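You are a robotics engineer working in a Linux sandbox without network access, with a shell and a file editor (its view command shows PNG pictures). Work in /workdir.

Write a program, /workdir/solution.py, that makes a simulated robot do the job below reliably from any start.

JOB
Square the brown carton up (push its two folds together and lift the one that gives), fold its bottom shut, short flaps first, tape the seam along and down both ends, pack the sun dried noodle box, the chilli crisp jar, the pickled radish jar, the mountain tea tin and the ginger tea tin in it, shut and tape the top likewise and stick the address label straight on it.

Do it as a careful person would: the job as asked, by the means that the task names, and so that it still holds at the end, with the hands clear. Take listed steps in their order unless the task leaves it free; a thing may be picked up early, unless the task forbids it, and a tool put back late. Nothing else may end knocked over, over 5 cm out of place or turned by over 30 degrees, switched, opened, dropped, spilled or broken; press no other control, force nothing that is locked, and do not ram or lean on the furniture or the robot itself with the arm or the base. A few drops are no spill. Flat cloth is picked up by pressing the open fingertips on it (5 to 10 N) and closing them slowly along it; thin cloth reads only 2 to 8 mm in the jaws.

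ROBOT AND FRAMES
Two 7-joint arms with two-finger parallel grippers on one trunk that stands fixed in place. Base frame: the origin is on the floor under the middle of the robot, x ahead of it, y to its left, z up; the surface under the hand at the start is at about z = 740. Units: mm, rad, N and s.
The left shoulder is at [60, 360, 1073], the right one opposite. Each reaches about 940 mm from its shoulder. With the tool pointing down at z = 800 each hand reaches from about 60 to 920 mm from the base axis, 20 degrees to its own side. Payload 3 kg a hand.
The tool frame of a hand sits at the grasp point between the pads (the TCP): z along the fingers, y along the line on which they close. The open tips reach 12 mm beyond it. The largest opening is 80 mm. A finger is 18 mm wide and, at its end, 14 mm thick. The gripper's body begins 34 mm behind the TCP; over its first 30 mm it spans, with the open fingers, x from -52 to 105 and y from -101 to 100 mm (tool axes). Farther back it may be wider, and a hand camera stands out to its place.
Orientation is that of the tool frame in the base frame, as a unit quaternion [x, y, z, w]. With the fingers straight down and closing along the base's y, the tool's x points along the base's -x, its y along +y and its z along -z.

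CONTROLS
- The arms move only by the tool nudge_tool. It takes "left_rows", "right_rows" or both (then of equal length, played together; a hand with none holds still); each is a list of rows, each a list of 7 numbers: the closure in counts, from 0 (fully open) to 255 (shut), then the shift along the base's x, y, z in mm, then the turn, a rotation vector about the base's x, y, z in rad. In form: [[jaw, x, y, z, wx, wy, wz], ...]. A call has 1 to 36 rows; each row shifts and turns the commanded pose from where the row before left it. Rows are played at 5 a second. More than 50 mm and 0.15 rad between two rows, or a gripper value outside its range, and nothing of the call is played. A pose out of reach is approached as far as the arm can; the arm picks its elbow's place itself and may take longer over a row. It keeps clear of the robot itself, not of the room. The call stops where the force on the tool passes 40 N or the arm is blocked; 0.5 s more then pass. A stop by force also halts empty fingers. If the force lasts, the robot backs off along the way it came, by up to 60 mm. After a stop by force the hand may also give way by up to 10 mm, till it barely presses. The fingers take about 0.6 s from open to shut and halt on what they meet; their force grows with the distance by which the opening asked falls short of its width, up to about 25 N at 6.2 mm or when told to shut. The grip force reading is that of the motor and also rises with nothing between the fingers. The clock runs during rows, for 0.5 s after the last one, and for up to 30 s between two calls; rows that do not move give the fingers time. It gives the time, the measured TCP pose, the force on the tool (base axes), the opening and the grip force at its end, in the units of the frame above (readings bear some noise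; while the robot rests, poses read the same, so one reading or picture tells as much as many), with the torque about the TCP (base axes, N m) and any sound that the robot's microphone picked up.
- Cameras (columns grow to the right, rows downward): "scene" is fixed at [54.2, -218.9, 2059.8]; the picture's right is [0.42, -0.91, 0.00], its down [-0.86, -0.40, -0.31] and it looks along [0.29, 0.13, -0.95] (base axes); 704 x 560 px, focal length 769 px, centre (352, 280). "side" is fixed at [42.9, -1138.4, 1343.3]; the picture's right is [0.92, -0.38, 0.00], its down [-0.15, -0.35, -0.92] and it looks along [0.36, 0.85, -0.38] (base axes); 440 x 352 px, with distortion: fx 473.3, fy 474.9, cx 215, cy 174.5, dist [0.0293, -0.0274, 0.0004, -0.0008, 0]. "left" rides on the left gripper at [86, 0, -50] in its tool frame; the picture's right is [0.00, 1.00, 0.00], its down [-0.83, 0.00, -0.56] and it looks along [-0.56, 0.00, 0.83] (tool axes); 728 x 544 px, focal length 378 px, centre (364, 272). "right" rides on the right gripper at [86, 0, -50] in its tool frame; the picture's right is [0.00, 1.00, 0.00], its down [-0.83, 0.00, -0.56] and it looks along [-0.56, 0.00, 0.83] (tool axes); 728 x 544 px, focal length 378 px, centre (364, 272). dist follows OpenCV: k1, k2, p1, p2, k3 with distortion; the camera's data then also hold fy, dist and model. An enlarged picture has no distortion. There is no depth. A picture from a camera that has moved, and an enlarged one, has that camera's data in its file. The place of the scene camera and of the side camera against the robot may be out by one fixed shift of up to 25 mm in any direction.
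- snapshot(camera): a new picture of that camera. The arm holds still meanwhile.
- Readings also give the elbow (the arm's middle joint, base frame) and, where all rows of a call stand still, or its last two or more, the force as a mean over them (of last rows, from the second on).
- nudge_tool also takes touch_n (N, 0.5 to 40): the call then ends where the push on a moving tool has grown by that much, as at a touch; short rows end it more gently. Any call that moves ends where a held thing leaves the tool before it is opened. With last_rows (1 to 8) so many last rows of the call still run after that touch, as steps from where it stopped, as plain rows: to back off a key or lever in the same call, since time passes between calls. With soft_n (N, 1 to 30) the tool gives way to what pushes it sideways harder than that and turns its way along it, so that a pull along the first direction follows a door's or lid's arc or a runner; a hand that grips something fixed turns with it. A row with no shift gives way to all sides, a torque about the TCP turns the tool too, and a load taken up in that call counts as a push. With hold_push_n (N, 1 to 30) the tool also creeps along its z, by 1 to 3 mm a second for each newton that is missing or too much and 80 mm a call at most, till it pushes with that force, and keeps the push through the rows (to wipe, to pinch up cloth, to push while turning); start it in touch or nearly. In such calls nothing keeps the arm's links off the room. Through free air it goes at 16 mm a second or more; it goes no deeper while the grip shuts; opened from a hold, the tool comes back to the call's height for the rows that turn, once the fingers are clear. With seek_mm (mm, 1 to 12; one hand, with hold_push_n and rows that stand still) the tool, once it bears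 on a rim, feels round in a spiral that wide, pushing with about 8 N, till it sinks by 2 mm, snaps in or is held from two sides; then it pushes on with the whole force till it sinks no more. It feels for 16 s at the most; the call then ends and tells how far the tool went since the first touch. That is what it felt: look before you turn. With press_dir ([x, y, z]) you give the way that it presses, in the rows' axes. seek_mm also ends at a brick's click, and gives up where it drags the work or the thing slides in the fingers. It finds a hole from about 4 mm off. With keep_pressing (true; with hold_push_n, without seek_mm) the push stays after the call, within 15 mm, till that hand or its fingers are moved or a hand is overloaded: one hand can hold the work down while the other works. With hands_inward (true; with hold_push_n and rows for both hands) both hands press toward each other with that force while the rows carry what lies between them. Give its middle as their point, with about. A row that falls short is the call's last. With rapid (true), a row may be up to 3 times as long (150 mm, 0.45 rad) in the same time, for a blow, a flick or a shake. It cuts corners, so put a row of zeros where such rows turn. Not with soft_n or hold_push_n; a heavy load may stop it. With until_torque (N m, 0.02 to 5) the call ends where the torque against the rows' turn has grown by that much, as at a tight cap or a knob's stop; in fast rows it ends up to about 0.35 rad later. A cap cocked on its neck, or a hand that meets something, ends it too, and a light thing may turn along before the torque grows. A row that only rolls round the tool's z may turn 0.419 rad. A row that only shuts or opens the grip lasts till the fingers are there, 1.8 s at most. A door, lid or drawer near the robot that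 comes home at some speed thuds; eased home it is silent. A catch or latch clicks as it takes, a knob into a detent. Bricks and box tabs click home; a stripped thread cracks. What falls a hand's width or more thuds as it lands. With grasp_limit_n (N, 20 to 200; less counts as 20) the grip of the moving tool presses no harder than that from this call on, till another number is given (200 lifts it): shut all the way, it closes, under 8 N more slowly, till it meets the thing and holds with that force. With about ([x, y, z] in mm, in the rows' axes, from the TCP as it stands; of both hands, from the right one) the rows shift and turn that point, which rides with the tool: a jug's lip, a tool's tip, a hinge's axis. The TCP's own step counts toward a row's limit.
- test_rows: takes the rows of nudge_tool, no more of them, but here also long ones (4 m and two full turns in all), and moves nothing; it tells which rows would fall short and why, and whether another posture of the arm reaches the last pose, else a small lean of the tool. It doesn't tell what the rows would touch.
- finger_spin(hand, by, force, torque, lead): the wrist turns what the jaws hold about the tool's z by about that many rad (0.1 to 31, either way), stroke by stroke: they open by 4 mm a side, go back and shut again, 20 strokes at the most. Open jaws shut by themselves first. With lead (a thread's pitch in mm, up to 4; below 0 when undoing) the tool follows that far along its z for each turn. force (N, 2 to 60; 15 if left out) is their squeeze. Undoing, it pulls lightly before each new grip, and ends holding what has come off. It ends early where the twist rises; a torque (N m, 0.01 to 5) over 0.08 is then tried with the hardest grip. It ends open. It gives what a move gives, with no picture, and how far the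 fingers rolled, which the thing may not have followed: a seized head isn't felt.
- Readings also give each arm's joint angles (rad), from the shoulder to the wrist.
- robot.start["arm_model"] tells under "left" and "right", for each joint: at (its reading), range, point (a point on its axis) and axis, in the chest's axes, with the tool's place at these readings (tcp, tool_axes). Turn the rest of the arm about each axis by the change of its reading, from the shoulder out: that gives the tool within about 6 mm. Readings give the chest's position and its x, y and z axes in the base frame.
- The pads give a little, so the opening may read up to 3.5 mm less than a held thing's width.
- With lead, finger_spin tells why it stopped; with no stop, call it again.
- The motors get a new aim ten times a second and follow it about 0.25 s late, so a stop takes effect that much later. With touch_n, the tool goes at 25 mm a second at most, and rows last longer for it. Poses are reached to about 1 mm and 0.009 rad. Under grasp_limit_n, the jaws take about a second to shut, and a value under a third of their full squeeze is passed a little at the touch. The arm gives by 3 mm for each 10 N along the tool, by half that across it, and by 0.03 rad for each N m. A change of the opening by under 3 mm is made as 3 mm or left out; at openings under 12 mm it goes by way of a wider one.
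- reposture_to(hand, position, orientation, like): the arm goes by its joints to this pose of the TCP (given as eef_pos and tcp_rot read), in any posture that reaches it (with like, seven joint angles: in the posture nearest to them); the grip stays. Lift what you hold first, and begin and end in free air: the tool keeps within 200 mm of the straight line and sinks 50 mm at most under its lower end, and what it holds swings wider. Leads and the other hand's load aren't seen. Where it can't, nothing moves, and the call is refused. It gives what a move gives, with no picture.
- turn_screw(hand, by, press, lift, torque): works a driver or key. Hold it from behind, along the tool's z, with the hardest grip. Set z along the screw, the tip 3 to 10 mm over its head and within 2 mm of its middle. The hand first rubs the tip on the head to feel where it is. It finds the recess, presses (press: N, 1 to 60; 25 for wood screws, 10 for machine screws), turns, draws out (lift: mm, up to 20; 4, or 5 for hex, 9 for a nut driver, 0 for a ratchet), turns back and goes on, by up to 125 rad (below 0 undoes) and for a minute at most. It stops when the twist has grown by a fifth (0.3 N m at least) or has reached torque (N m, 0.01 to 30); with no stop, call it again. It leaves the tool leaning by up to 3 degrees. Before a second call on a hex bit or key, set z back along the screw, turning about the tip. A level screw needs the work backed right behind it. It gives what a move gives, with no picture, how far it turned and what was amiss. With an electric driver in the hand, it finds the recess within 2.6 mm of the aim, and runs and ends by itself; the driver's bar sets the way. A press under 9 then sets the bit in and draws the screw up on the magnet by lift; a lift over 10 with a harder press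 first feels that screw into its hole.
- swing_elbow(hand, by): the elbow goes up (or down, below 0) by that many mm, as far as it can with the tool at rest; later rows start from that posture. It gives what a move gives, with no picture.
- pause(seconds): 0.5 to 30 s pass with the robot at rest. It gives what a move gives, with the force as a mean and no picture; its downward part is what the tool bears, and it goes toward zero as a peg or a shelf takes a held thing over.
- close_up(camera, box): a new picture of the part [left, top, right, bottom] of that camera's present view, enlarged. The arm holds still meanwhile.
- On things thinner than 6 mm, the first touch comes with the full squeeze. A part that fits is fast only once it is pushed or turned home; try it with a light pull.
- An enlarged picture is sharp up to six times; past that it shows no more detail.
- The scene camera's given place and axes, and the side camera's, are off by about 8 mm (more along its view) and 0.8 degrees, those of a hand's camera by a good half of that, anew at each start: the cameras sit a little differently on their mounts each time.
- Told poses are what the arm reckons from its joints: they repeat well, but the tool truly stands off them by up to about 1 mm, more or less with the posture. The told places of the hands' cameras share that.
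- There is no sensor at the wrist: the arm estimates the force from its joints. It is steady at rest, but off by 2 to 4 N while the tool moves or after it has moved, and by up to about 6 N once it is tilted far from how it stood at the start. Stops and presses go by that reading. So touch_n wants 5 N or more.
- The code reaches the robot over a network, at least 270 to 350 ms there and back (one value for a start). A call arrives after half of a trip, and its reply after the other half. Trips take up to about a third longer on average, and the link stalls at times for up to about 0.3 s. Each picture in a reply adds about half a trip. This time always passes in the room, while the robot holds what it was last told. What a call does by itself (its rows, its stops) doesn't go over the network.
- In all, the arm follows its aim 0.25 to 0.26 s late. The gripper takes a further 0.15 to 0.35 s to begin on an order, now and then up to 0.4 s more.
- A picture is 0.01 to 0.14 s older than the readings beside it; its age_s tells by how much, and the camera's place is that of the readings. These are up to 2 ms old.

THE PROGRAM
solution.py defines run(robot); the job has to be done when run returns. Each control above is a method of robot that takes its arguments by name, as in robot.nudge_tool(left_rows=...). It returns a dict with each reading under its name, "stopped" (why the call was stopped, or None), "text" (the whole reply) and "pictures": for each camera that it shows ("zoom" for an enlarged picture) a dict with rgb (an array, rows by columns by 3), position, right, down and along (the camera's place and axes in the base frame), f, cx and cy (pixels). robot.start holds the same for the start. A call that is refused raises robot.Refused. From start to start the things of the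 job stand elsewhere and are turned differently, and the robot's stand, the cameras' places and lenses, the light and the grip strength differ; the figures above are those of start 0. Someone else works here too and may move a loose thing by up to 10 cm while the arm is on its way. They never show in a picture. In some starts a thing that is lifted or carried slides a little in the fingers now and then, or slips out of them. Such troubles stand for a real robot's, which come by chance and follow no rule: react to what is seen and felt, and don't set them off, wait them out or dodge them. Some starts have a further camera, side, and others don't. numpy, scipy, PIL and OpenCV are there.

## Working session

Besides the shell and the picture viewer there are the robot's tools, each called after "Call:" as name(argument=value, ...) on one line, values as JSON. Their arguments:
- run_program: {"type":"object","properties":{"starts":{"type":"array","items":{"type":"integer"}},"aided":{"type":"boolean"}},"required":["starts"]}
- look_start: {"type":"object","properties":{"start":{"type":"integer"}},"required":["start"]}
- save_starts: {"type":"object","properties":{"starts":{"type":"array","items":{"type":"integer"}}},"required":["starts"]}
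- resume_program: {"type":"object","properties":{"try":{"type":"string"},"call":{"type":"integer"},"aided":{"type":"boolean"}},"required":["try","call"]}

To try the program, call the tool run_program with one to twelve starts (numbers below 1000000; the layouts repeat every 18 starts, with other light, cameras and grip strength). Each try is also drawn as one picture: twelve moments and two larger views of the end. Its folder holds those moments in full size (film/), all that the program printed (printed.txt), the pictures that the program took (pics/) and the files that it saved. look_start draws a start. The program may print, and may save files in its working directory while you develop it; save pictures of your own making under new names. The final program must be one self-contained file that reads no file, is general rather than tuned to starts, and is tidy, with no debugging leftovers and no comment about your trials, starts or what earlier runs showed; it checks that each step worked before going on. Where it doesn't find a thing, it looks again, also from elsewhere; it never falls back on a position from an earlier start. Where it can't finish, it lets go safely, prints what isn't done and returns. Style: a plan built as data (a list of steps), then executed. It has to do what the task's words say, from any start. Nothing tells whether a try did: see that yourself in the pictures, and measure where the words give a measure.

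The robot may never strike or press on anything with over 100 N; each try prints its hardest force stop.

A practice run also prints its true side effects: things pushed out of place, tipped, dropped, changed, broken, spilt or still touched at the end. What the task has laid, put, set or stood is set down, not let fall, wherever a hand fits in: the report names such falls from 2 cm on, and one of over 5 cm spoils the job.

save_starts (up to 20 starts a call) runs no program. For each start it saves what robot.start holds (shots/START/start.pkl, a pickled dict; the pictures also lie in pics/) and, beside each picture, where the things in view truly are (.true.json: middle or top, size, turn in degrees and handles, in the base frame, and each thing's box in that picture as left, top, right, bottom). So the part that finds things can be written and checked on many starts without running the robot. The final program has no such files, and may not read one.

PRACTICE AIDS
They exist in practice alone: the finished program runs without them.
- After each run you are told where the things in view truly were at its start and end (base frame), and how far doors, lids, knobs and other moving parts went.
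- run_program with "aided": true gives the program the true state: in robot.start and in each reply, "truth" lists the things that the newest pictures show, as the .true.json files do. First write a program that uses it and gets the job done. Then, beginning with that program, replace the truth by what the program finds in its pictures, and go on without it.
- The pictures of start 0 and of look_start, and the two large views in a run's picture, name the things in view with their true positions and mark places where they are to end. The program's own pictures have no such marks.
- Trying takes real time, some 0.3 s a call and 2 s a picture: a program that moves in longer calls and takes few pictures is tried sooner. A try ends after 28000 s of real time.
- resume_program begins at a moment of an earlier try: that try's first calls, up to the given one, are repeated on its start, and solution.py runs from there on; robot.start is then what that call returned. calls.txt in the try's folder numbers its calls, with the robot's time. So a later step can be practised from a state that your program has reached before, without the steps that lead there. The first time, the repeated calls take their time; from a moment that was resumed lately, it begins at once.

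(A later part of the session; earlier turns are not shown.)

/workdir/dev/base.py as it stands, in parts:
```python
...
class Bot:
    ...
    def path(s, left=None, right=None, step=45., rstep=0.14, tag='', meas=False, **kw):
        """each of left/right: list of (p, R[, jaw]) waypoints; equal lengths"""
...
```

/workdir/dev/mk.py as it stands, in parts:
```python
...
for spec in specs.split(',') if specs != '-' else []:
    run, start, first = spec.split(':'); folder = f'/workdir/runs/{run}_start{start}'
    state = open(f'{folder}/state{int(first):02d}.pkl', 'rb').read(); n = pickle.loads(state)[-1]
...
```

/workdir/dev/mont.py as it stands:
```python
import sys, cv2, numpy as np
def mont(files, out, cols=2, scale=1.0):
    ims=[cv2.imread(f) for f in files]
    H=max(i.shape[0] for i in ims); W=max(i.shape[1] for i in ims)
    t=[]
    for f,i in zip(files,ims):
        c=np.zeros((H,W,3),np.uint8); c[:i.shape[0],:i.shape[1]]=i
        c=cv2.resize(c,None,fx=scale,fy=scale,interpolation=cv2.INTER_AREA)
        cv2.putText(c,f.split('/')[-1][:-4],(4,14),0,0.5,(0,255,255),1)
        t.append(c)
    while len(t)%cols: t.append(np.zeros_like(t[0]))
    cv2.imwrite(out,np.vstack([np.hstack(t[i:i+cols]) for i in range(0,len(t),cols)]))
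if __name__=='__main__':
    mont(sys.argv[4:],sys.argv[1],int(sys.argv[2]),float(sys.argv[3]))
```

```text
truly, at the start (base frame, mm): brown carton middle [378.0, -52.0, 742.0], turned -90.0 degrees; sun dried noodle box middle [630.0, -44.0, 760.0], turned -90.0 degrees; brown carton inside top [336.0, -52.0, 813.0], turned -90.0 degrees; chilli crisp jar middle [311.0, 208.0, 772.0], turned -33.0 degrees; pickled radish jar middle [332.0, 111.0, 772.0], turned 99.0 degrees; mountain tea tin middle [460.0, 185.0, 774.0], turned -88.0 degrees; ginger tea tin middle [518.0, 116.0, 774.0], turned -79.0 degrees; address label middle [625.0, 143.0, 815.0], turned -86.0 degrees; label feeder middle [658.0, 145.0, 777.0], turned -86.0 degrees; carton leaflet middle [774.0, -150.0, 873.0], turned -90.0 degrees; red tape gun middle [500.0, -369.0, 769.0], turned 7.0 degrees; brown carton back top flap middle [462.0, -192.0, 751.0], turned to 0.0 degrees (shut 90.0, open 0.0); brown carton left top flap middle [457.0, -22.0, 748.0], turned to 0.0 degrees (shut 90.0, open 0.0); brown carton left wall middle [378.0, -22.0, 748.0], turned to 2.0 degrees (shut 90.0, open 0.0); brown carton front top flap middle [461.0, -52.0, 742.0], turned to 0.0 degrees (shut 90.0, open 0.0); brown carton back wall middle [378.0, -192.0, 751.0], turned to 178.0 degrees (shut 90.0, open 0.0)
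truly, at the end (base frame, mm): brown carton middle [337.0, -12.0, 859.0], turned -129.0 degrees; sun dried noodle box middle [306.0, -355.0, 760.0], turned -90.0 degrees; brown carton inside top [393.0, -57.0, 901.0], turned -129.0 degrees; chilli crisp jar middle [311.0, 208.0, 772.0], turned -33.0 degrees; pickled radish jar middle [295.0, 127.0, 772.0], turned 99.0 degrees; mountain tea tin middle [486.0, 207.0, 774.0], turned -90.0 degrees; ginger tea tin middle [558.0, 207.0, 774.0], turned 90.0 degrees; address label middle [625.0, 143.0, 815.0], turned -86.0 degrees
truly, parts that move: brown carton back top flap turns from 90 (shut) to 0 (open) degrees: 0 at the start, 0 to 1.4 on the way, 1 at the end; brown carton left top flap turns from 90 (shut) to 0 (open) degrees: 0 at the start, 0 to 0 on the way, 0 at the end; brown carton left wall turns from 90 (shut) to 0 (open) degrees: 2 at the start, 2 to 134.9 on the way, 89.8 at the end; brown carton front top flap turns from 90 (shut) to 0 (open) degrees: 0 at the start, -0.1 to 1.5 on the way, 1 at the end; brown carton back wall turns from 90 (shut) to 0 (open) degrees: 178 at the start, 45.1 to 178 on the way, 90.2 at the end; brown carton back bottom flap turns from 90 (shut) to 0 (open) degrees: 0 at the start, -1.6 to 87.4 on the way, 50.5 at the end; brown carton front bottom flap turns from 90 (shut) to 0 (open) degrees: 0 at the start, 0 to 87.5 on the way, 50.3 at the end; brown carton left bottom flap turns from 90 (shut) to 0 (open) degrees: 0 at the start, 0 to 112.9 on the way, 86.8 at the end
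    2.7   -3.2    1.2] s0.68 true [ 399.5 -137.   859. ] -22.0 {'back bottom': 0, 'back': 92, 'front bottom': 0, 'front top': 0, 'left bottom': 0, 'left': 88, 'right bottom': 0, 'right top': 0, 'right': 88}
== 8 fold the short bottom flaps (call 251)
279 carton [ 404.6 -134.6  -22.5] -> [ 402.7 -140.   -23.5  -62.1  -62.1   -2.8    0.1] s0.56 true [ 400.  -138.5  859. ] -24.0 {'back bottom': 0, 'back': 92, 'front bottom': 0, 'front top': 0, 'left bottom': 67, 'left': 88, 'right bottom': 65, 'right top': 0, 'right': 88}
== 9 fold the long bottom flaps (call 279)
322 carton [ 402.7 -140.   -23.5] -> [ 408.2 -138.2  -23.8  -87.1  -87.   -50.3  -50.8] s0.51 true [ 405.  -140.5  859. ] -24.0 {'back bottom': 51, 'back': 91, 'front bottom': 51, 'front top': 1, 'left bottom': 88, 'left': 89, 'right bottom': 88, 'right top': 0, 'right': 89}
== 10 tape the bottom (call 322)
326 track: gun moved 230; gun off -1 -1 -130
    score 0.03 #1
333 track: gun moved 262; gun off -0 -0 81
341 track: gun moved 254; gun off 1 -2 -64
    score 0.00 #None
could not tape the bottom: the arms cannot reach their work
   at {'l': ([310.0, 550.0, 1170.0], 80.0), 'r': ([559.0, -431.0, 920.0], 80.0)}
342 SNAP 
354 track: gun off 1 -2 -64
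354 carton [ 408.2 -138.2  -23.8] -> [ 408.  -138.4  -23.7  -87.1  -86.9  -50.7  -52.7] s0.53 true [ 405.  -140.5  859. ] -24.0 {'back bottom': 51, 'back top': 0, 'back': 91, 'front bottom': 51, 'front top': 1, 'left bottom': 88, 'left': 89, 'right bottom': 88, 'right top': 0, 'right': 89}
377 carton [400.  -60.  -37.5] -> [395.4 -57.2 -38.3 -87.3 -87.  -51.8 -53.4] s0.51 true [393.  -57.5 859. ] -39.0 {'back bottom': 50, 'back': 90, 'front bottom': 50, 'front top': 1, 'left bottom': 87, 'left': 90, 'right bottom': 87, 'right top': 0, 'right': 90}
382 track: gun moved 230; gun off -1 -1 166
    score 0.00 #None
could not tape the bottom: the arms cannot reach their work
   at {'l': ([310.0, 550.0, 1170.0], 80.0), 'r': ([473.0, -308.0, 919.0], 80.0)}
383 SNAP 
394 track: gun off -1 -1 166
394 carton [395.4 -57.2 -38.3] -> [394.8 -57.8 -38.1 -87.3 -87.1 -52.1 -53.9] s0.51 true [393.  -57.5 859. ] -39.0 {'back bottom': 50, 'back top': 1, 'back': 90, 'front bottom': 50, 'front top': 1, 'left bottom': 87, 'left top': 0, 'left': 90, 'right bottom': 87, 'right top': 0, 'right': 90}
could not tape the bottom: there is no place for the carton where the arms can work on it
   at {'l': ([310.0, 550.0, 1170.0], 80.0), 'r': ([296.0, -176.0, 1137.0], 80.0)}
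395 SNAP

start 66: the program ran to its end; ended at 985 s after 420 calls; force stops 0; side effects: none; picture: runs/109_start66/film.png
truly, at the start (base frame, mm): brown carton middle [454.0, -47.0, 742.0], turned -93.0 degrees; sun dried noodle box middle [678.0, -17.0, 760.0], turned -92.0 degrees; brown carton inside top [412.0, -45.0, 813.0], turned -93.0 degrees; chilli crisp jar middle [314.0, 168.0, 772.0], turned -27.0 degrees; pickled radish jar middle [418.0, 141.0, 772.0], turned -104.0 degrees; mountain tea tin middle [547.0, 214.0, 774.0], turned 84.0 degrees; ginger tea tin middle [434.0, 217.0, 774.0], turned -166.0 degrees; address label middle [659.0, 150.0, 815.0], turned -85.0 degrees; carton leaflet middle [824.0, -150.0, 873.0], turned -90.0 degrees; brown carton back top flap middle [530.0, -192.0, 751.0], turned to 0.0 degrees (shut 90.0, open 0.0); brown carton front top flap middle [538.0, -52.0, 742.0], turned to 0.0 degrees (shut 90.0, open 0.0); brown carton left top flap middle [536.0, -22.0, 748.0], turned to 0.0 degrees (shut 90.0, open 0.0); brown carton back wall middle [447.0, -187.0, 751.0], turned to 178.0 degrees (shut 90.0, open 0.0); brown carton left wall middle [456.0, -17.0, 748.0], turned to 2.0 degrees (shut 90.0, open 0.0); label feeder middle [692.0, 153.0, 777.0], turned -85.0 degrees; red tape gun middle [523.0, -387.0, 769.0], turned 1.0 degrees
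truly, at the end (base frame, mm): brown carton middle [479.0, -162.0, 885.0], turned -83.0 degrees; sun dried noodle box middle [384.0, 127.0, 760.0], turned -91.0 degrees; brown carton inside top [521.0, -157.0, 814.0], turned -83.0 degrees; chilli crisp jar middle [314.0, 168.0, 772.0], turned -27.0 degrees; pickled radish jar middle [523.0, 135.0, 772.0], turned -104.0 degrees; mountain tea tin middle [547.0, 214.0, 774.0], turned 84.0 degrees; ginger tea tin middle [434.0, 217.0, 774.0], turned -166.0 degrees; address label middle [659.0, 150.0, 815.0], turned -85.0 degrees
truly, parts that move: brown carton back top flap turns from 90 (shut) to 0 (open) degrees: 0 at the start, 0 to 1.4 on the way, 1.2 at the end; brown carton front top flap turns from 90 (shut) to 0 (open) degrees: 0 at the start, -0.7 to 1.2 on the way, 0.8 at the end; brown carton left top flap turns from 90 (shut) to 0 (open) degrees: 0 at the start, 0 to 0 on the way, -0 at the end; brown carton back wall turns from 90 (shut) to 0 (open) degrees: 178 at the start, 45 to 178 on the way, 89.5 at the end; brown carton left wall turns from 90 (shut) to 0 (open) degrees: 2 at the start, 2 to 135 on the way, 90.5 at the end; brown carton back bottom flap turns from 90 (shut) to 0 (open) degrees: 0 at the start, -1.8 to 90.4 on the way, 90.3 at the end; brown carton front bottom flap turns from 90 (shut) to 0 (open) degrees: 0 at the start, -2.2 to 90.4 on the way, 90.3 at the end; brown carton left bottom flap turns from 90 (shut) to 0 (open) degrees: 0 at the start, 0 to 111.9 on the way, 89.9 at the end
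ue [ 425.5 -141.   859. ] -30.0 {'back bottom': 51, 'back': 91, 'front bottom': 51, 'front top': 1, 'left bottom': 88, 'left': 89, 'right bottom': 88, 'right top': 0, 'right': 89}
== 10 tape the bottom (call 263)
293 r [ 538   60 1035] F[ 2  8 -6] w22 heard: rip, rip
295 r [ 492  -22 1099] F[ 0  5 15] w22 heard: rip
297 l [ 295 -115  964] F[2 4 0] w50 heard: rip
299 r [ 377 -229 1103] F[ 0  4 12] w22 heard: rip, rip, rip, rip
302 r [ 344 -288 1095] F[ 0  3 -4] w22 heard: rip, rip
304 r [ 298 -369  969] F[-4 -2 -4] w22 heard: rip, rip, rip
305 r [ 334 -306 1033] F[-2 -2 -6] w22 heard: snap
330 carton [ 425.8 -141.5  -29.6] -> [ 430.6 -133.7  -29.3  -90.   -90.1  -90.8  -89.2] s0.63 true [ 430. -134.  859.] -30.0 {'back bottom': 90, 'back': 90, 'front bottom': 90, 'front top': 0, 'left bottom': 90, 'left': 90, 'right bottom': 90, 'right top': 0, 'right': 90}
331 SNAP 
== 11 tip the carton over (call 331)
354 carton [ 480.  -160.     7.5] -> [ 481.9 -161.     7.   -89.9  -90.1  -90.4  -88.6] s0.54 true [ 481.  -159.5  859. ] 7.0 {'back bottom': 90, 'back': 90, 'front bottom': 90, 'left bottom': 90, 'left top': 0, 'left': 90, 'right bottom': 90, 'right top': 0, 'right': 90}
380 carton [ 481.9 -161.     7. ] -> [ 478.9 -161.7    7.5   -2.2] s0.62 
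381 SNAP 
== 12 stand it upright (call 381)
could not stand it upright: left hand would fall short: row 3, 4, 5, 6 (row 3: the arm would meet the other arm; short by 120.0 mm and 0.0 rad; another posture of the arm reaches the last pose)
   at {'l': ([325.0, -182.0, 1090.0], 80.0), 'r': ([310.0, -550.0, 1170.0], 79.7)}
386 SNAP 
397 carton [ 478.9 -161.7    7.5] -> [ 479.2 -161.2    7.7   -2.2] s0.58 
397 carton [ 400. -160.   -0.] -> [ 436.  -164.5    7.   -17.8  -14.9    0.5   -3.2] s0.56 
could not stand it upright: left hand would fall short: row 3, 4, 5, 6 (row 3: the arm would meet the other arm; short by 117.0 mm and 0.0 rad; another posture of the arm reaches the last pose)
   at {'l': ([325.0, -182.0, 1090.0], 80.0), 'r': ([310.0, -550.0, 1170.0], 79.7)}
402 SNAP 
413 carton [ 479.2 -161.2    7.7] -> [ 479.4 -161.4    7.7   -2.4] s0.59 
413 carton [ 400. -160.   -0.] -> [ 436.1 -165.     7.   -17.7  -15.3    0.4  -47.7] s0.55 
could not stand it upright: left hand would fall short: row 3, 4, 5, 6 (row 3: the arm would meet the other arm; short by 119.0 mm and 0.0 rad; another posture of the arm reaches the last pose)
   at {'l': ([325.0, -182.0, 1090.0], 80.0), 'r': ([310.0, -550.0, 1170.0], 79.7)}
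418 SNAP

start 67: the program ran to its end; ended at 983 s after 445 calls; force stops 0; side effects: none; picture: runs/109_start67/film.png
truly, at the start (base frame, mm): brown carton middle [402.0, -131.0, 742.0], turned -76.0 degrees; sun dried noodle box middle [630.0, -60.0, 760.0], turned -90.0 degrees; brown carton inside top [361.0, -142.0, 813.0], turned -76.0 degrees; chilli crisp jar middle [332.0, 138.0, 772.0], turned -99.0 degrees; pickled radish jar middle [329.0, 39.0, 772.0], turned 91.0 degrees; mountain tea tin middle [403.0, 63.0, 774.0], turned 83.0 degrees; ginger tea tin middle [481.0, 43.0, 774.0], turned -121.0 degrees; address label middle [608.0, 106.0, 815.0], turned -87.0 degrees; carton leaflet middle [774.0, -200.0, 873.0], turned -90.0 degrees; red tape gun middle [492.0, -420.0, 769.0], turned 13.0 degrees; label feeder middle [641.0, 107.0, 777.0], turned -87.0 degrees; brown carton back top flap middle [518.0, -246.0, 751.0], turned to 0.0 degrees (shut 90.0, open 0.0); brown carton back wall middle [437.0, -267.0, 751.0], turned to 178.0 degrees (shut 90.0, open 0.0); brown carton right wall middle [445.0, -296.0, 744.0], turned to 2.0 degrees (shut 90.0, open 0.0); brown carton front top flap middle [483.0, -110.0, 742.0], turned to 0.0 degrees (shut 90.0, open 0.0); brown carton left top flap middle [472.0, -82.0, 748.0], turned to 0.0 degrees (shut 90.0, open 0.0)
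truly, at the end (base frame, mm): brown carton middle [334.0, -110.0, 859.0], turned -112.0 degrees; sun dried noodle box middle [553.0, -505.0, 760.0], turned 0.0 degrees; brown carton inside top [400.0, -137.0, 901.0], turned -112.0 degrees; chilli crisp jar middle [303.0, 168.0, 772.0], turned -99.0 degrees; pickled radish jar middle [494.0, 117.0, 772.0], turned 90.0 degrees; mountain tea tin middle [363.0, 126.0, 774.0], turned 91.0 degrees; ginger tea tin middle [293.0, 76.0, 774.0], turned -90.0 degrees; address label middle [608.0, 106.0, 815.0], turned -87.0 degrees; brown carton right bottom flap middle [375.0, -199.0, 905.0], turned to 87.2 degrees (shut 90.0, open 0.0); brown carton right wall middle [362.0, -232.0, 859.0], turned to 89.4 degrees (shut 90.0, open 0.0)
truly, parts that move: brown carton back top flap turns from 90 (shut) to 0 (open) degrees: 0 at the start, -0.1 to 1.3 on the way, -0.1 at the end; brown carton back wall turns from 90 (shut) to 0 (open) degrees: 178 at the start, 45.1 to 178 on the way, 90.6 at the end; brown carton right wall turns from 90 (shut) to 0 (open) degrees: 2 at the start, 2 to 134.9 on the way, 89.4 at the end; brown carton front top flap turns from 90 (shut) to 0 (open) degrees: 0 at the start, -0.5 to 1.5 on the way, 1.5 at the end; brown carton left top flap turns from 90 (shut) to 0 (open) degrees: 0 at the start, 0 to 0 on the way, 0 at the end; brown carton left wall turns from 90 (shut) to 0 (open) degrees: 2 at the start, 2 to 134.9 on the way, 89.4 at the end; brown carton back bottom flap turns from 90 (shut) to 0 (open) degrees: 0 at the start, -1.7 to 88.6 on the way, 51.4 at the end; brown carton left bottom flap turns from 90 (shut) to 0 (open) degrees: 0 at the start, 0 to 110 on the way, 87.2 at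 the end
dle box moved 9
== 5 put the noodle box aside (call 244)
    score 0.10 #3
== 6 square the carton up (call 262)
312 carton [ 430.  -130.9    0.5] -> [ 429.2 -124.2    0.4    5.7] s0.86 true [ 430.  -124.5  813.5] 0.0 {'back bottom': 0, 'back top': 0, 'back': 88, 'left bottom': 0, 'left top': 0, 'left': 92, 'right bottom': 0, 'right top': 0, 'right': 92}
== 7 stand it bottom up (call 312)
335 carton [ 400.  -135.   -22.5] -> [ 400.4 -138.7  -22.2   -2.1   -2.    -2.    -0.4] s0.67 true [ 399.5 -137.5  859. ] -22.0 {'back bottom': 0, 'back': 92, 'front bottom': 0, 'front top': 1, 'left bottom': 0, 'left': 88, 'right bottom': 0, 'right top': 0, 'right': 88}
== 8 fold the short bottom flaps (call 335)
363 carton [ 400.4 -138.7  -22.2] -> [ 400.1 -137.3  -22.1  -62.1  -62.    -2.7    0.3] s0.69 true [ 398.5 -136.   859. ] -22.0 {'back bottom': 0, 'back': 91, 'front bottom': 0, 'front top': 1, 'left bottom': 65, 'left': 89, 'right bottom': 67, 'right top': 0, 'right': 89}
== 9 fold the long bottom flaps (call 363)
406 carton [ 400.1 -137.3  -22.1] -> [ 400.3 -137.   -22.1  -87.1  -87.   -51.6  -50.7] s0.69 true [ 400. -138.  859.] -22.0 {'back bottom': 51, 'back': 91, 'front bottom': 51, 'front top': 2, 'left bottom': 87, 'left': 89, 'right bottom': 87, 'right top': 0, 'right': 89}
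== 10 tape the bottom (call 406)
410 track: gun moved 229; gun off -1 -2 -130
417 track: gun moved 265; gun off -1 -0 79
    score 0.00 #None
could not tape the bottom: the arms cannot reach their work
   at {'l': ([310.0, 550.0, 1170.0], 80.0), 'r': ([534.0, -325.0, 919.0], 80.0)}
418 SNAP 
432 carton [ 400.3 -137.   -22.1] -> [ 400.6 -136.9  -22.1  -87.1  -87.   -52.9  -51.5] s0.70 true [ 400. -138.  859.] -22.0 {'back bottom': 51, 'back': 91, 'front bottom': 51, 'front top': 2, 'left bottom': 87, 'left': 89, 'right bottom': 87, 'right top': 0, 'right': 89}
could not tape the bottom: there is no place for the carton where the arms can work on it
   at {'l': ([310.0, 550.0, 1170.0], 80.0), 'r': ([301.0, -256.0, 1136.0], 80.0)}
433 SNAP 
443 carton [ 400.6 -136.9  -22.1] -> [ 400.7 -137.   -22.   -87.2  -86.9  -53.1  -51.8] s0.71 true [ 400. -138.  859.] -22.0 {'back bottom': 51, 'back': 91, 'front bottom': 51, 'front top': 2, 'left bottom': 87, 'left': 89, 'right bottom': 87, 'right top': 0, 'right': 89}
could not tape the bottom: there is no place for the carton where the arms can work on it
   at {'l': ([310.0, 550.0, 1169.0], 80.0), 'r': ([302.0, -256.0, 1137.0], 80.0)}
444 SNAP

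start 68: the program ran to its end; ended at 1120 s after 485 calls; force stops 0; side effects: none; picture: runs/109_start68/film.png
truly, at the start (base frame, mm): brown carton middle [455.0, -125.0, 742.0], turned -92.0 degrees; sun dried noodle box middle [676.0, -59.0, 760.0], turned -90.0 degrees; brown carton inside top [413.0, -124.0, 813.0], turned -92.0 degrees; chilli crisp jar middle [393.0, 141.0, 772.0], turned 33.0 degrees; pickled radish jar middle [411.0, 38.0, 772.0], turned 15.0 degrees; mountain tea tin middle [510.0, 140.0, 774.0], turned -99.0 degrees; ginger tea tin middle [528.0, 65.0, 774.0], turned -175.0 degrees; address label middle [652.0, 106.0, 815.0], turned -90.0 degrees; brown carton back top flap middle [533.0, -269.0, 751.0], turned to 0.0 degrees (shut 90.0, open 0.0); brown carton back wall middle [449.0, -265.0, 751.0], turned to 178.0 degrees (shut 90.0, open 0.0); brown carton right top flap middle [528.0, -299.0, 744.0], turned to -0.0 degrees (shut 90.0, open 0.0); brown carton right wall middle [448.0, -296.0, 744.0], turned to 2.0 degrees (shut 90.0, open 0.0); brown carton front top flap middle [539.0, -129.0, 742.0], turned to 0.0 degrees (shut 90.0, open 0.0); brown carton left top flap middle [537.0, -99.0, 748.0], turned to 0.0 degrees (shut 90.0, open 0.0); brown carton left wall middle [457.0, -95.0, 748.0], turned to 2.0 degrees (shut 90.0, open 0.0); brown carton back bottom flap middle [366.0, -262.0, 751.0], turned to 0.0 degrees (shut 90.0, open 0.0)
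truly, at the end (base frame, mm): brown carton middle [476.0, -161.0, 885.0], turned -82.0 degrees; sun dried noodle box middle [385.0, -506.0, 760.0], turned -180.0 degrees; brown carton inside top [518.0, -155.0, 814.0], turned -82.0 degrees; chilli crisp jar middle [393.0, 141.0, 772.0], turned 33.0 degrees; pickled radish jar middle [563.0, 109.0, 772.0], turned 15.0 degrees; mountain tea tin middle [510.0, 140.0, 774.0], turned -99.0 degrees; ginger tea tin middle [354.0, 89.0, 774.0], turned -180.0 degrees; address label middle [652.0, 106.0, 815.0], turned -90.0 degrees
truly, parts that move: brown carton back top flap turns from 90 (shut) to 0 (open) degrees: 0 at the start, 0 to 1.3 on the way, 1.3 at the end; brown carton back wall turns from 90 (shut) to 0 (open) degrees: 178 at the start, 45 to 178 on the way, 89.6 at the end; brown carton right top flap turns from 90 (shut) to 0 (open) degrees: -0 at the start, -0 to -0 on the way, -0 at the end; brown carton right wall turns from 90 (shut) to 0 (open) degrees: 2 at the start, 2 to 135 on the way, 90.4 at the end; brown carton front top flap turns from 90 (shut) to 0 (open) degrees: 0 at the start, 0 to 1.3 on the way, 1.1 at the end; brown carton left top flap turns from 90 (shut) to 0 (open) degrees: 0 at the start, 0 to 0 on the way, 0 at the end; brown carton left wall turns from 90 (shut) to 0 (open) degrees: 2 at the start, 2 to 135 on the way, 90.4 at the end; brown carton back bottom flap turns from 90 (shut) to 0 (open) degrees: 0 at the start, -1.8 to 90.4 on the way, 90.3 at the end
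9.1  -87.1  -86.9  -51.1  -50.7] s0.67 true [ 422. -139.  859.] -29.0 {'back bottom': 51, 'back': 92, 'front bottom': 52, 'front top': 1, 'left bottom': 88, 'left': 88, 'right bottom': 88, 'right top': 0, 'right': 88}
== 10 tape the bottom (call 330)
360 r [ 535   64 1035] F[ 2  4 -7] w22 heard: rip, rip
362 r [ 489  -19 1098] F[ 1  3 15] w22 heard: rip
366 r [ 375 -226 1103] F[-1  3 12] w22 heard: rip, rip, rip, rip, rip
369 r [ 342 -284 1095] F[ 0  2 -5] w22 heard: rip
371 r [ 297 -368  970] F[-8 -9  0] w22 heard: rip, rip, rip
372 r [ 332 -303 1033] F[-4 -4 -6] w22 heard: snap
396 carton [ 423.7 -137.   -29.1] -> [ 426.6 -134.   -29.2  -90.   -89.9  -90.   -90.3] s0.71 true [ 425.5 -135.   859. ] -30.0 {'back bottom': 90, 'back': 90, 'front bottom': 90, 'front top': 0, 'left bottom': 90, 'left': 90, 'right bottom': 90, 'right top': 0, 'right': 90}
397 SNAP 
== 11 tip the carton over (call 397)
420 carton [ 480.  -160.     7.5] -> [ 480.3 -159.9    7.7  -89.9  -89.8  -90.2  -89.3] s0.60 true [ 479.  -160.5  859. ] 7.0 {'back bottom': 90, 'back': 90, 'front bottom': 90, 'left bottom': 90, 'left top': 0, 'left': 90, 'right bottom': 90, 'right top': 0, 'right': 90}
445 carton [ 480.3 -159.9    7.7] -> [ 475.8 -159.8    8.2   -1.4] s0.64 
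446 SNAP 
== 12 stand it upright (call 446)
could not stand it upright: left hand would fall short: row 3, 4, 5, 6 (row 3: the arm would meet the other arm; short by 120.0 mm and 0.0 rad; another posture of the arm reaches the last pose)
   at {'l': ([321.0, -182.0, 1090.0], 79.9), 'r': ([310.0, -550.0, 1170.0], 79.9)}
451 SNAP 
462 carton [ 475.8 -159.8    8.2] -> [ 476.3 -160.4    8.1   -0.5] s0.61 
462 carton [ 420.  -210.    -7.5] -> [ 433.6 -166.1    7.8  -16.7  -15.7    0.4   -1.2] s0.58 
could not stand it upright: left hand would fall short: row 3, 4, 5, 6 (row 3: the arm would meet the other arm; short by 122.0 mm and 0.0 rad; another posture of the arm reaches the last pose)
   at {'l': ([324.0, -182.0, 1090.0], 79.9), 'r': ([310.0, -550.0, 1170.0], 79.9)}
467 SNAP 
478 carton [ 476.3 -160.4    8.1] -> [ 476.4 -160.5    8.2   -0.7] s0.59 
478 carton [ 420.  -210.    -7.5] -> [ 433.3 -163.6    7.8  -18.5  -14.     0.6   -2.2] s0.56 
could not stand it upright: left hand would fall short: row 3, 4, 5, 6 (row 3: the arm would meet the other arm; short by 126.0 mm and 0.0 rad; another posture of the arm reaches the last pose)
   at {'l': ([323.0, -182.0, 1090.0], 79.9), 'r': ([310.0, -550.0, 1170.0], 79.9)}
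483 SNAP
```

```bash
cd /workdir; cat /tmp/b17.txt /tmp/b5.txt | cut -c1-300; ls runs/109_start54/pics | grep -E "^(451|459|503)"; ls runs/109_start63/pics | grep -E "^303"; ls runs/109_start65/pics | grep -E "^326"; python3 dev/mont.py pics/m1.png 2 0.8 runs/109_start54/pics/451_right.png runs/109_start63/pics/303_right.png runs/109_start65/pics/326_right.png runs/109_start67/pics/410_right.png
```

```text
{'chilli jar': [460.0, 45.0], 'mountain tin': [603.0, 15.0], 'ginger tin': [393.0, 15.0], 'gun': [624.0, -503.0], 'leaflet': [778.0, -300.0], 'noodle box': [594.0, -607.0], 'radish jar': [393.0, -65.0], 'label': [712.0, 4.0]} [ 480. -235.]
pose short long fold noodle box chilli jar radish jar mountain tin ginger tin stand
 450 -260  -15   0.19  0.28  0.24  0.29  0.30 -0.50  0.30  0.30 -0.50
 450 -260    0   0.30  0.18  0.23  0.29  0.30 -0.50  0.30  0.30 -0.25
 450 -225  -15   0.04  0.30  0.22  0.29  0.30 -0.50  0.30  0.30  0.21
 450 -225    0  -0.29  0.19  0.30  0.29  0.30 -0.50  0.30  0.30  0.21
 450 -190  -15  -0.35 -0.35  0.29  0.29  0.30 -0.50  0.30  0.30 -0.35
 450 -190    0  -0.24 -0.15  0.30  0.29  0.30 -0.50  0.30 -0.50 -0.15
 480 -260  -15   0.28  0.25  0.13  0.29  0.30  0.30  0.30  0.30 -0.50
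 480 -260    0   0.30  0.17  0.21  0.29  0.30 -0.50  0.30  0.30 -0.50
 480 -225  -15   0.27  0.17  0.27  0.29  0.30 -0.50  0.30  0.30 -0.50
 480 -225    0  -0.14  0.18  0.30  0.29  0.30 -0.50  0.30  0.30  0.21
 480 -190  -15   0.27 -0.38  0.27  0.29  0.30 -0.50  0.15  0.30  0.21
 480 -190    0  -0.18 -0.07  0.30  0.29  0.30 -0.50  0.30  0.30 -0.07
 510 -260  -15   0.30  0.24  0.13  0.29  0.30  0.30  0.30  0.30 -0.50
 510 -260    0   0.30  0.17  0.17  0.29  0.30  0.29  0.30  0.30 -0.50
 510 -225  -15   0.30  0.25  0.16  0.29  0.30 -0.50  0.19  0.30 -0.50
 510 -225    0   0.30  0.19  0.30  0.29  0.30 -0.50  0.30  0.30 -0.50
 510 -190  -15   0.30 -0.20  0.30  0.29  0.30 -0.50  0.12  0.30  0.07
 510 -190    0   0.30  0.02  0.30  0.29  0.30 -0.50  0.30  0.30  0.21
5: 1choose_ [170.0, 55.0]|clear_goods FAIL [] there is no room to put the goods aside
15: 1choose_ [155.0, 10.0]|clear_goods FAIL [] there is no room to put the goods aside
16: 1choose_ [95.0, 10.0]|clear_goods FAIL [] there is no room to put the goods aside
503_right.json
503_right.png[ WARN:0@0.006] global loadsave.cpp:275 findDecoder imread_('runs/109_start54/pics/451_right.png'): can't open/read file: check file path/integrity
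[ WARN:0@0.006] global loadsave.cpp:275 findDecoder imread_('runs/109_start63/pics/303_right.png'): can't open/read file: check file path/integrity
[ WARN:0@0.006] global loadsave.cpp:275 findDecoder imread_('runs/109_start65/pics/326_right.png'): can't open/read file: check file path/integrity
[ WARN:0@0.006] global loadsave.cpp:275 findDecoder imread_('runs/109_start67/pics/410_right.png'): can't open/read file: check file path/integrity
Traceback (most recent call last):
  File "/workdir/dev/mont.py", line 14, in <module>
    mont(sys.argv[4:],sys.argv[1],int(sys.argv[2]),float(sys.argv[3]))
    ~~~~^^^^^^^^^^^^^^^^^^^^^^^^^^^^^^^^^^^^^^^^^^^^^^^^^^^^^^^^^^^^^^
  File "/workdir/dev/mont.py", line 4, in mont
    H=max(i.shape[0] for i in ims); W=max(i.shape[1] for i in ims)
  File "/workdir/dev/mont.py", line 4, in <genexpr>
    H=max(i.shape[0] for i in ims); W=max(i.shape[1] for i in ims)
          ^^^^^^^
AttributeError: 'NoneType' object has no attribute 'shape'
```

View /workdir/pics/m1.png

```text
The path /workdir/pics/m1.png does not exist. Please provide a valid path.
```

```bash
cd /workdir && ls runs/109_start54/pics | grep png | tr '\n' ' '; echo; sed -n '440,462p' runs/109_start54/calls.txt | cut -c1-100; cat dev/mont.py
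```

```text
000_left.png 000_right.png 000_scene.png 000_side.png 006_left.png 011_right.png 014_right.png 021_right.png 028_right.png 038_right.png 047_left.png 057_left.png 064_left.png 069_left.png 079_right.png 103_left.png 126_right.png 148_left.png 166_left.png 171_right.png 188_left.png 193_right.png 210_left.png 215_right.png 222_left.png 232_left.png 239_right.png 246_right.png 253_zoom.png 269_right.png 274_right.png 279_right.png 286_zoom.png 300_right.png 318_left.png 323_right.png 330_left.png 347_left.png 394_left.png 399_right.png 418_left.png 424_right.png 448_left.png 453_right.png 494_left.png 499_right.png 503_right.png 511_right.png 512_zoom.png 522_left.png 527_right.png 546_left.png 551_right.png 559_right.png 560_zoom.png 569_left.png 575_right.png 576_zoom.png 
440 936.8 s reposture_to
441 938.5 s nudge_tool
442 938.8 s snapshot
443 942.3 s reposture_to
444 943.5 s reposture_to
445 945.7 s reposture_to
446 947.2 s nudge_tool
447 947.6 s snapshot
448 951.2 s reposture_to
449 952.3 s nudge_tool
450 954.0 s nudge_tool
451 954.3 s snapshot
452 956.6 s nudge_tool
453 958.9 s reposture_to
454 961.1 s reposture_to
455 963.3 s reposture_to
456 965.5 s reposture_to
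457 966.6 s nudge_tool
458 968.4 s nudge_tool
459 968.8 s snapshot
460 969.8 s close_up
461 971.6 s nudge_tool
462 973.8 s reposture_to
import sys, cv2, numpy as np
def mont(files, out, cols=2, scale=1.0):
    ims=[cv2.imread(f) for f in files]
    H=max(i.shape[0] for i in ims); W=max(i.shape[1] for i in ims)
    t=[]
    for f,i in zip(files,ims):
        c=np.zeros((H,W,3),np.uint8); c[:i.shape[0],:i.shape[1]]=i
        c=cv2.resize(c,None,fx=scale,fy=scale,interpolation=cv2.INTER_AREA)
        cv2.putText(c,f.split('/')[-1][:-4],(4,14),0,0.5,(0,255,255),1)
        t.append(c)
    while len(t)%cols: t.append(np.zeros_like(t[0]))
    cv2.imwrite(out,np.vstack([np.hstack(t[i:i+cols]) for i in range(0,len(t),cols)]))
if __name__=='__main__':
    mont(sys.argv[4:],sys.argv[1],int(sys.argv[2]),float(sys.argv[3]))
```

```bash
cd /workdir && cat > dev/pic.py <<'EOF'
"""pic(run, start, call): the picture file of a call;  CLI: pic.py COLS SCALE run:start:call ..."""
import glob, sys, os
def pic(run, start, call):
    d = f'/workdir/runs/{run}_start{start}'
    calls = [int(l.split()[0]) for l in open(d + '/calls.txt') if l.split()[-1] in ('snapshot', 'close_up')]
    files = [f for f in sorted(glob.glob(d + '/pics/*.png'), key=lambda f: int(os.path.basename(f).split('_')[0])) if not os.path.basename(f).startswith('000')]
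    calls = calls[len(calls) - len(files):]
    return files[calls.index(call)]
if __name__ == '__main__':
    sys.path.insert(0, '/workdir/dev'); from mont import mont
    mont([pic(a, b, int(c)) for a, b, c in (s.split(':') for s in sys.argv[3:])], '/workdir/pics/m1.png', int(sys.argv[1]), float(sys.argv[2]))
EOF
python3 dev/pic.py 2 0.7 109:54:451 109:63:303 109:65:326 109:67:410; grep -c . runs/109_start54/calls.txt; grep -n "could not\|REFUSED\|track:" runs/109_start*/printed.txt | grep -v "tape the bottom\|stand it upright\|spread the\|gun moved\|gun off" | sed 's/runs.109_start//; s/.printed.txt//' | cut -c1-170
```

```text
520
54:5:161 track: flat moved 9
54:8:209 track: noodle box off 2 -3 0
54:10:could not put the noodle box aside: stopped in row 7 (right hand): the held thing left the tool; the commanded pose is now the measured one
54:13:could not take the hands away: the jaws do not hold what they should
54:14:230 track: noodle box moved 45; noodle box off 11 -2 -0
54:15:235 track: noodle box moved 10
54:17:could not put the noodle box aside: stopped in row 4 (right hand): the held thing left the tool; the commanded pose is now the measured one
54:20:could not take the hands away: the jaws do not hold what they should
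54:40:REFUSED reposture_to it found no way there; nothing moved
54:41:REFUSED reposture_to it found no way there; nothing moved
58:5:141 track: flat moved 12
58:7:185 track: noodle box moved 12
60:5:163 track: flat moved 18
61:6:161 track: flat moved 16
62:4: 61 track: ginger tin moved 10
62:39:REFUSED reposture_to it found no way there; nothing moved
67:5:could not put the goods aside: stopped in row 4 (right hand): the held thing left the tool; the commanded pose is now the measured one
67:8:could not take the hands away: the jaws do not hold what they should
67:9:138 track: mountain tin unseen; mountain tin (unseen) off 6 6 3
67:10:152 track: mountain tin moved 14
67:12:200 track: flat moved 16
67:14:244 track: noodle box moved 9
```

View /workdir/pics/m1.png

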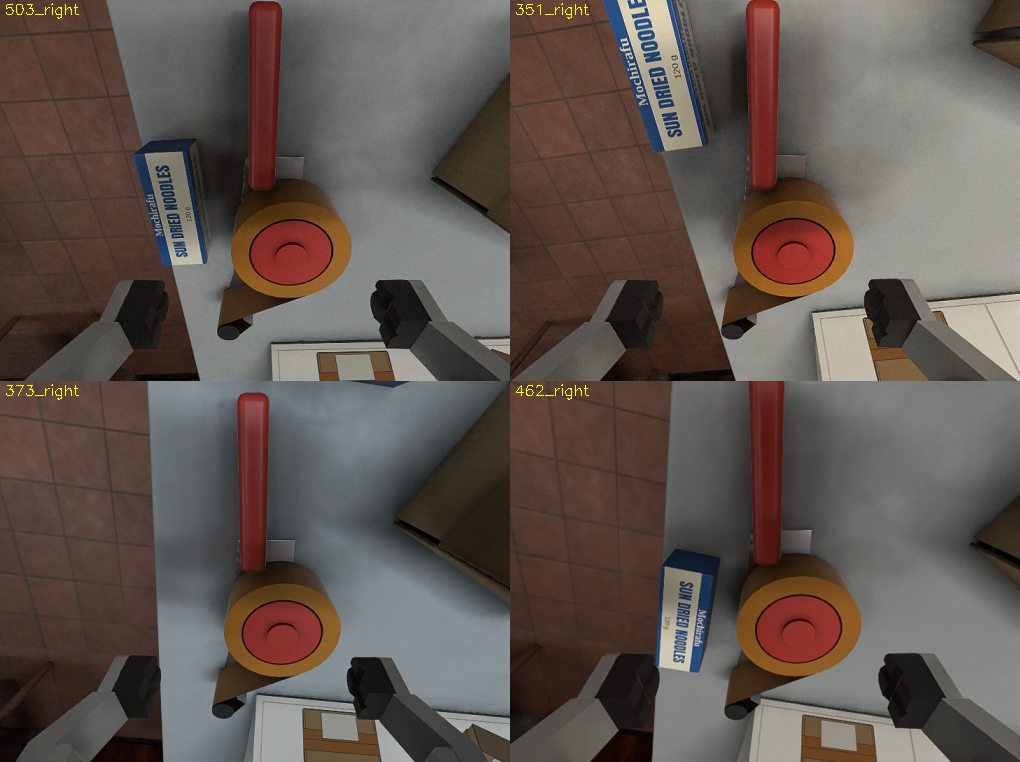

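```bash
cd /workdir && sed -n '7,22p' runs/109_start54/printed.txt | cut -c1-220; echo; sed -n '3,10p' runs/109_start67/printed.txt | cut -c1-220; echo; grep -A14 "== 10" runs/109_start55/printed.txt | cut -c1-150 | head -8; sed -n '476,508p' runs/109_start55/calls.txt | tr '\n' ';'; ls runs/109_start55/film; for s in 58 62; do grep -A9 "== 10" runs/109_start$s/printed.txt | cut -c1-130; done
```

```text
== 5 put the noodle box aside (call 203)
209 track: noodle box off 2 -3 0
215 r [ 545 -179  864] F[1 0 1] w17 stopped in row 7 (right hand): the held thing left the tool; the commanded pose is now the measured one
could not put the noodle box aside: stopped in row 7 (right hand): the held thing left the tool; the commanded pose is now the measured one
   at {'l': ([310.0, 550.0, 1170.0], 79.9), 'r': ([545.0, -179.0, 864.0], 17.3)}
216 SNAP 
could not take the hands away: the jaws do not hold what they should
230 track: noodle box moved 45; noodle box off 11 -2 -0
235 track: noodle box moved 10
245 r [ 559 -152  865] F[0 0 0] w32 stopped in row 4 (right hand): the held thing left the tool; the commanded pose is now the measured one
could not put the noodle box aside: stopped in row 4 (right hand): the held thing left the tool; the commanded pose is now the measured one
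   at {'l': ([310.0, 550.0, 1170.0], 79.9), 'r': ([559.0, -152.0, 865.0], 31.6)}
246 SNAP 
could not take the hands away: the jaws do not hold what they should
== 6 square the carton up (call 271)
    score 0.11 #0

== 2 put the goods aside (call 56)
 88 r [403  62 880] F[2 0 0] w41 stopped in row 4 (right hand): the held thing left the tool; the commanded pose is now the measured one
could not put the goods aside: stopped in row 4 (right hand): the held thing left the tool; the commanded pose is now the measured one
   at {'l': ([310.0, 549.0, 1170.0], 80.0), 'r': ([403.0, 62.0, 880.0], 41.0)}
 89 SNAP 
could not take the hands away: the jaws do not hold what they should
138 track: mountain tin unseen; mountain tin (unseen) off 6 6 3
152 track: mountain tin moved 14

== 10 tape the bottom (call 339)
372 r [ 587  -34 1036] F[ 3  4 -2] w23 heard: rip, rip
374 r [ 529 -110 1098] F[ 1  2 15] w22 heard: rip
377 l [ 339 -108  975] F[-1  2  1] w50 heard: rip
378 r [ 384 -296 1104] F[ 0  2 16] w22 heard: rip, rip, rip, rip
380 l [ 488 -164  924] F[ 0  6 10] w50 heard: rip
381 r [ 343 -349 1096] F[-1  1 -2] w22 heard: rip
383 r [ 286 -422  970] F[-1 -1 -2] w22 heard: rip
476 1064.3 s nudge_tool;477 1068.2 s nudge_tool;478 1071.6 s nudge_tool;479 1074.7 s nudge_tool;480 1076.6 s nudge_tool;481 1078.1 s nudge_tool;482 1079.2 s nudge_tool;483 1081.8 s reposture_to;484 1083.1 s reposture_to;485 1085.9 s reposture_to;486 1088.0 s reposture_to;487 1090.2 s reposture_to;488 1092.4 s reposture_to;489 1094.1 s reposture_to;490 1094.5 s test_rows;491 1095.5 s nudge_tool;492 1098.6 s nudge_tool;493 1103.2 s nudge_tool;494 1104.7 s nudge_tool;495 1106.6 s nudge_tool;496 1108.7 s nudge_tool;497 1111.2 s reposture_to;498 1113.8 s reposture_to;499 1115.2 s reposture_to;500 1116.8 s nudge_tool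;501 1117.3 s snapshot;502 1120.1 s reposture_to;503 1121.4 s reposture_to;504 1123.4 s reposture_to;505 1124.9 s nudge_tool;506 1125.3 s snapshot;507 1127.8 s close_up;508 1131.4 s reposture_to;00_0s.png
01_36s.png
02_83s.png
03_135s.png
04_213s.png
05_305s.png
06_470s.png
07_664s.png
08_820s.png
09_959s.png
10_1185s.png
11_1390s.png
== 10 tape the bottom (call 365)
395 r [ 492   76 1036] F[ 2  4 -6] w23 heard: rip, rip
397 r [ 456  -11 1098] F[-1  3  8] w23 heard: rip, rip
401 r [ 366 -230 1102] F[-1  2  8] w23 heard: rip, rip, rip, rip, rip
404 r [ 340 -291 1096] F[-1  1 -5] w22 heard: rip, rip
406 r [ 305 -379  970] F[-4 -8 -3] w23 heard: rip, rip
407 r [ 333 -310 1034] F[-2 -2 -4] w23 heard: snap
432 carton [ 404.  -135.2  -22.5] -> [ 403.7 -137.6  -23.1  -90.   -90.   -89.3  -91. ] s0.67 true [ 403.5 -136.5  859. ] -23.0 {'
433 SNAP 
== 11 tip the carton over (call 433)
== 10 tape the bottom (call 347)
377 r [ 540   60 1035] F[ 3  5 -8] w22 heard: rip, rip
379 r [ 493  -22 1097] F[1 3 6] w22 heard: rip
383 r [ 376 -228 1102] F[2 3 6] w22 heard: rip, rip, rip, rip, rip
386 r [ 341 -285 1096] F[ 1  1 -7] w22 heard: rip
387 r [ 288 -377 1000] F[ 1  0 -8] w22 heard: rip
388 r [ 294 -367  970] F[-3 -8 -5] w22 heard: rip, rip
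389 r [ 330 -304 1034] F[-2 -4 -6] w22 heard: snap
413 carton [ 424.6 -138.8  -30. ] -> [ 429.5 -134.7  -30.   -90.   -89.8  -89.7  -89.9] s0.64 true [ 428.  -136.5  859. ] -30.0 {'
414 SNAP 
```

```bash
cd /workdir && sed -n '/== 10/,/== 11/p' runs/109_start55/printed.txt | cut -c1-150 | tail -n +8; python3 dev/pic.py 3 0.9 109:55:385 109:61:425 109:55:507; grep -n "tape\|gun" src/*.py | wc -l; ls start0; grep -il "tape" shots/0/* 2>/dev/null | head
```

```text
383 r [ 286 -422  970] F[-1 -1 -2] w22 heard: rip
384 r [ 331 -365 1034] F[ 0 -1 -3] w22 heard: rip
could not tape the bottom: no snap was heard
   at {'l': ([487.0, -165.0, 923.0], 49.7), 'r': ([331.0, -365.0, 1034.0], 22.1)}
385 SNAP 
386 r [ 588 -556 1036] F[ 0 -1 -2] w22 [-1.6  0.7  1.2  1.8  0.1  1.3 -0.2] heard: snap
412 carton [ 445.3 -215.1  -38.1] -> [ 460.  -205.4  -27.5  -87.1  -86.9  -51.7  -50.9] s0.58 true [ 459.5 -205.5  859. ] -28.0 {'back bottom': 90, 'b
435 carton [ 440.  -135.   -37.5] -> [ 439.1 -135.3  -38.8  -87.   -86.9  -52.6  -51.2] s0.59 true [ 439.5 -134.5  859. ] -39.0 {'back bottom': 90, 'b
466 r [ 584   43 1036] F[ 4  4 -3] w23 heard: rip, rip, rip
468 r [ 524  -30 1099] F[ 2  0 17] w22 heard: rip
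472 r [ 378 -214 1104] F[ 0  1 13] w22 heard: rip, rip, rip, rip, rip
475 r [ 336 -267 1095] F[ 0 -1 -2] w22 heard: rip, rip
476 r [ 270 -350  999] F[ 0  0 -3] w22 heard: rip
477 r [ 278 -340  970] F[-6 -8  0] w22 heard: rip, rip
478 r [ 323 -284 1034] F[-2 -3 -2] w22 heard: snap
506 carton [ 439.1 -135.3  -38.8] -> [529.1 -64.2 -15.1 -90.  -90.  -89.6 -91.2] s0.68 true [528. -63. 859.] -15.0 {'back bottom': 90, 'back': 87, 'fr
507 SNAP 
== 11 tip the carton over (call 507)
49
pics
```

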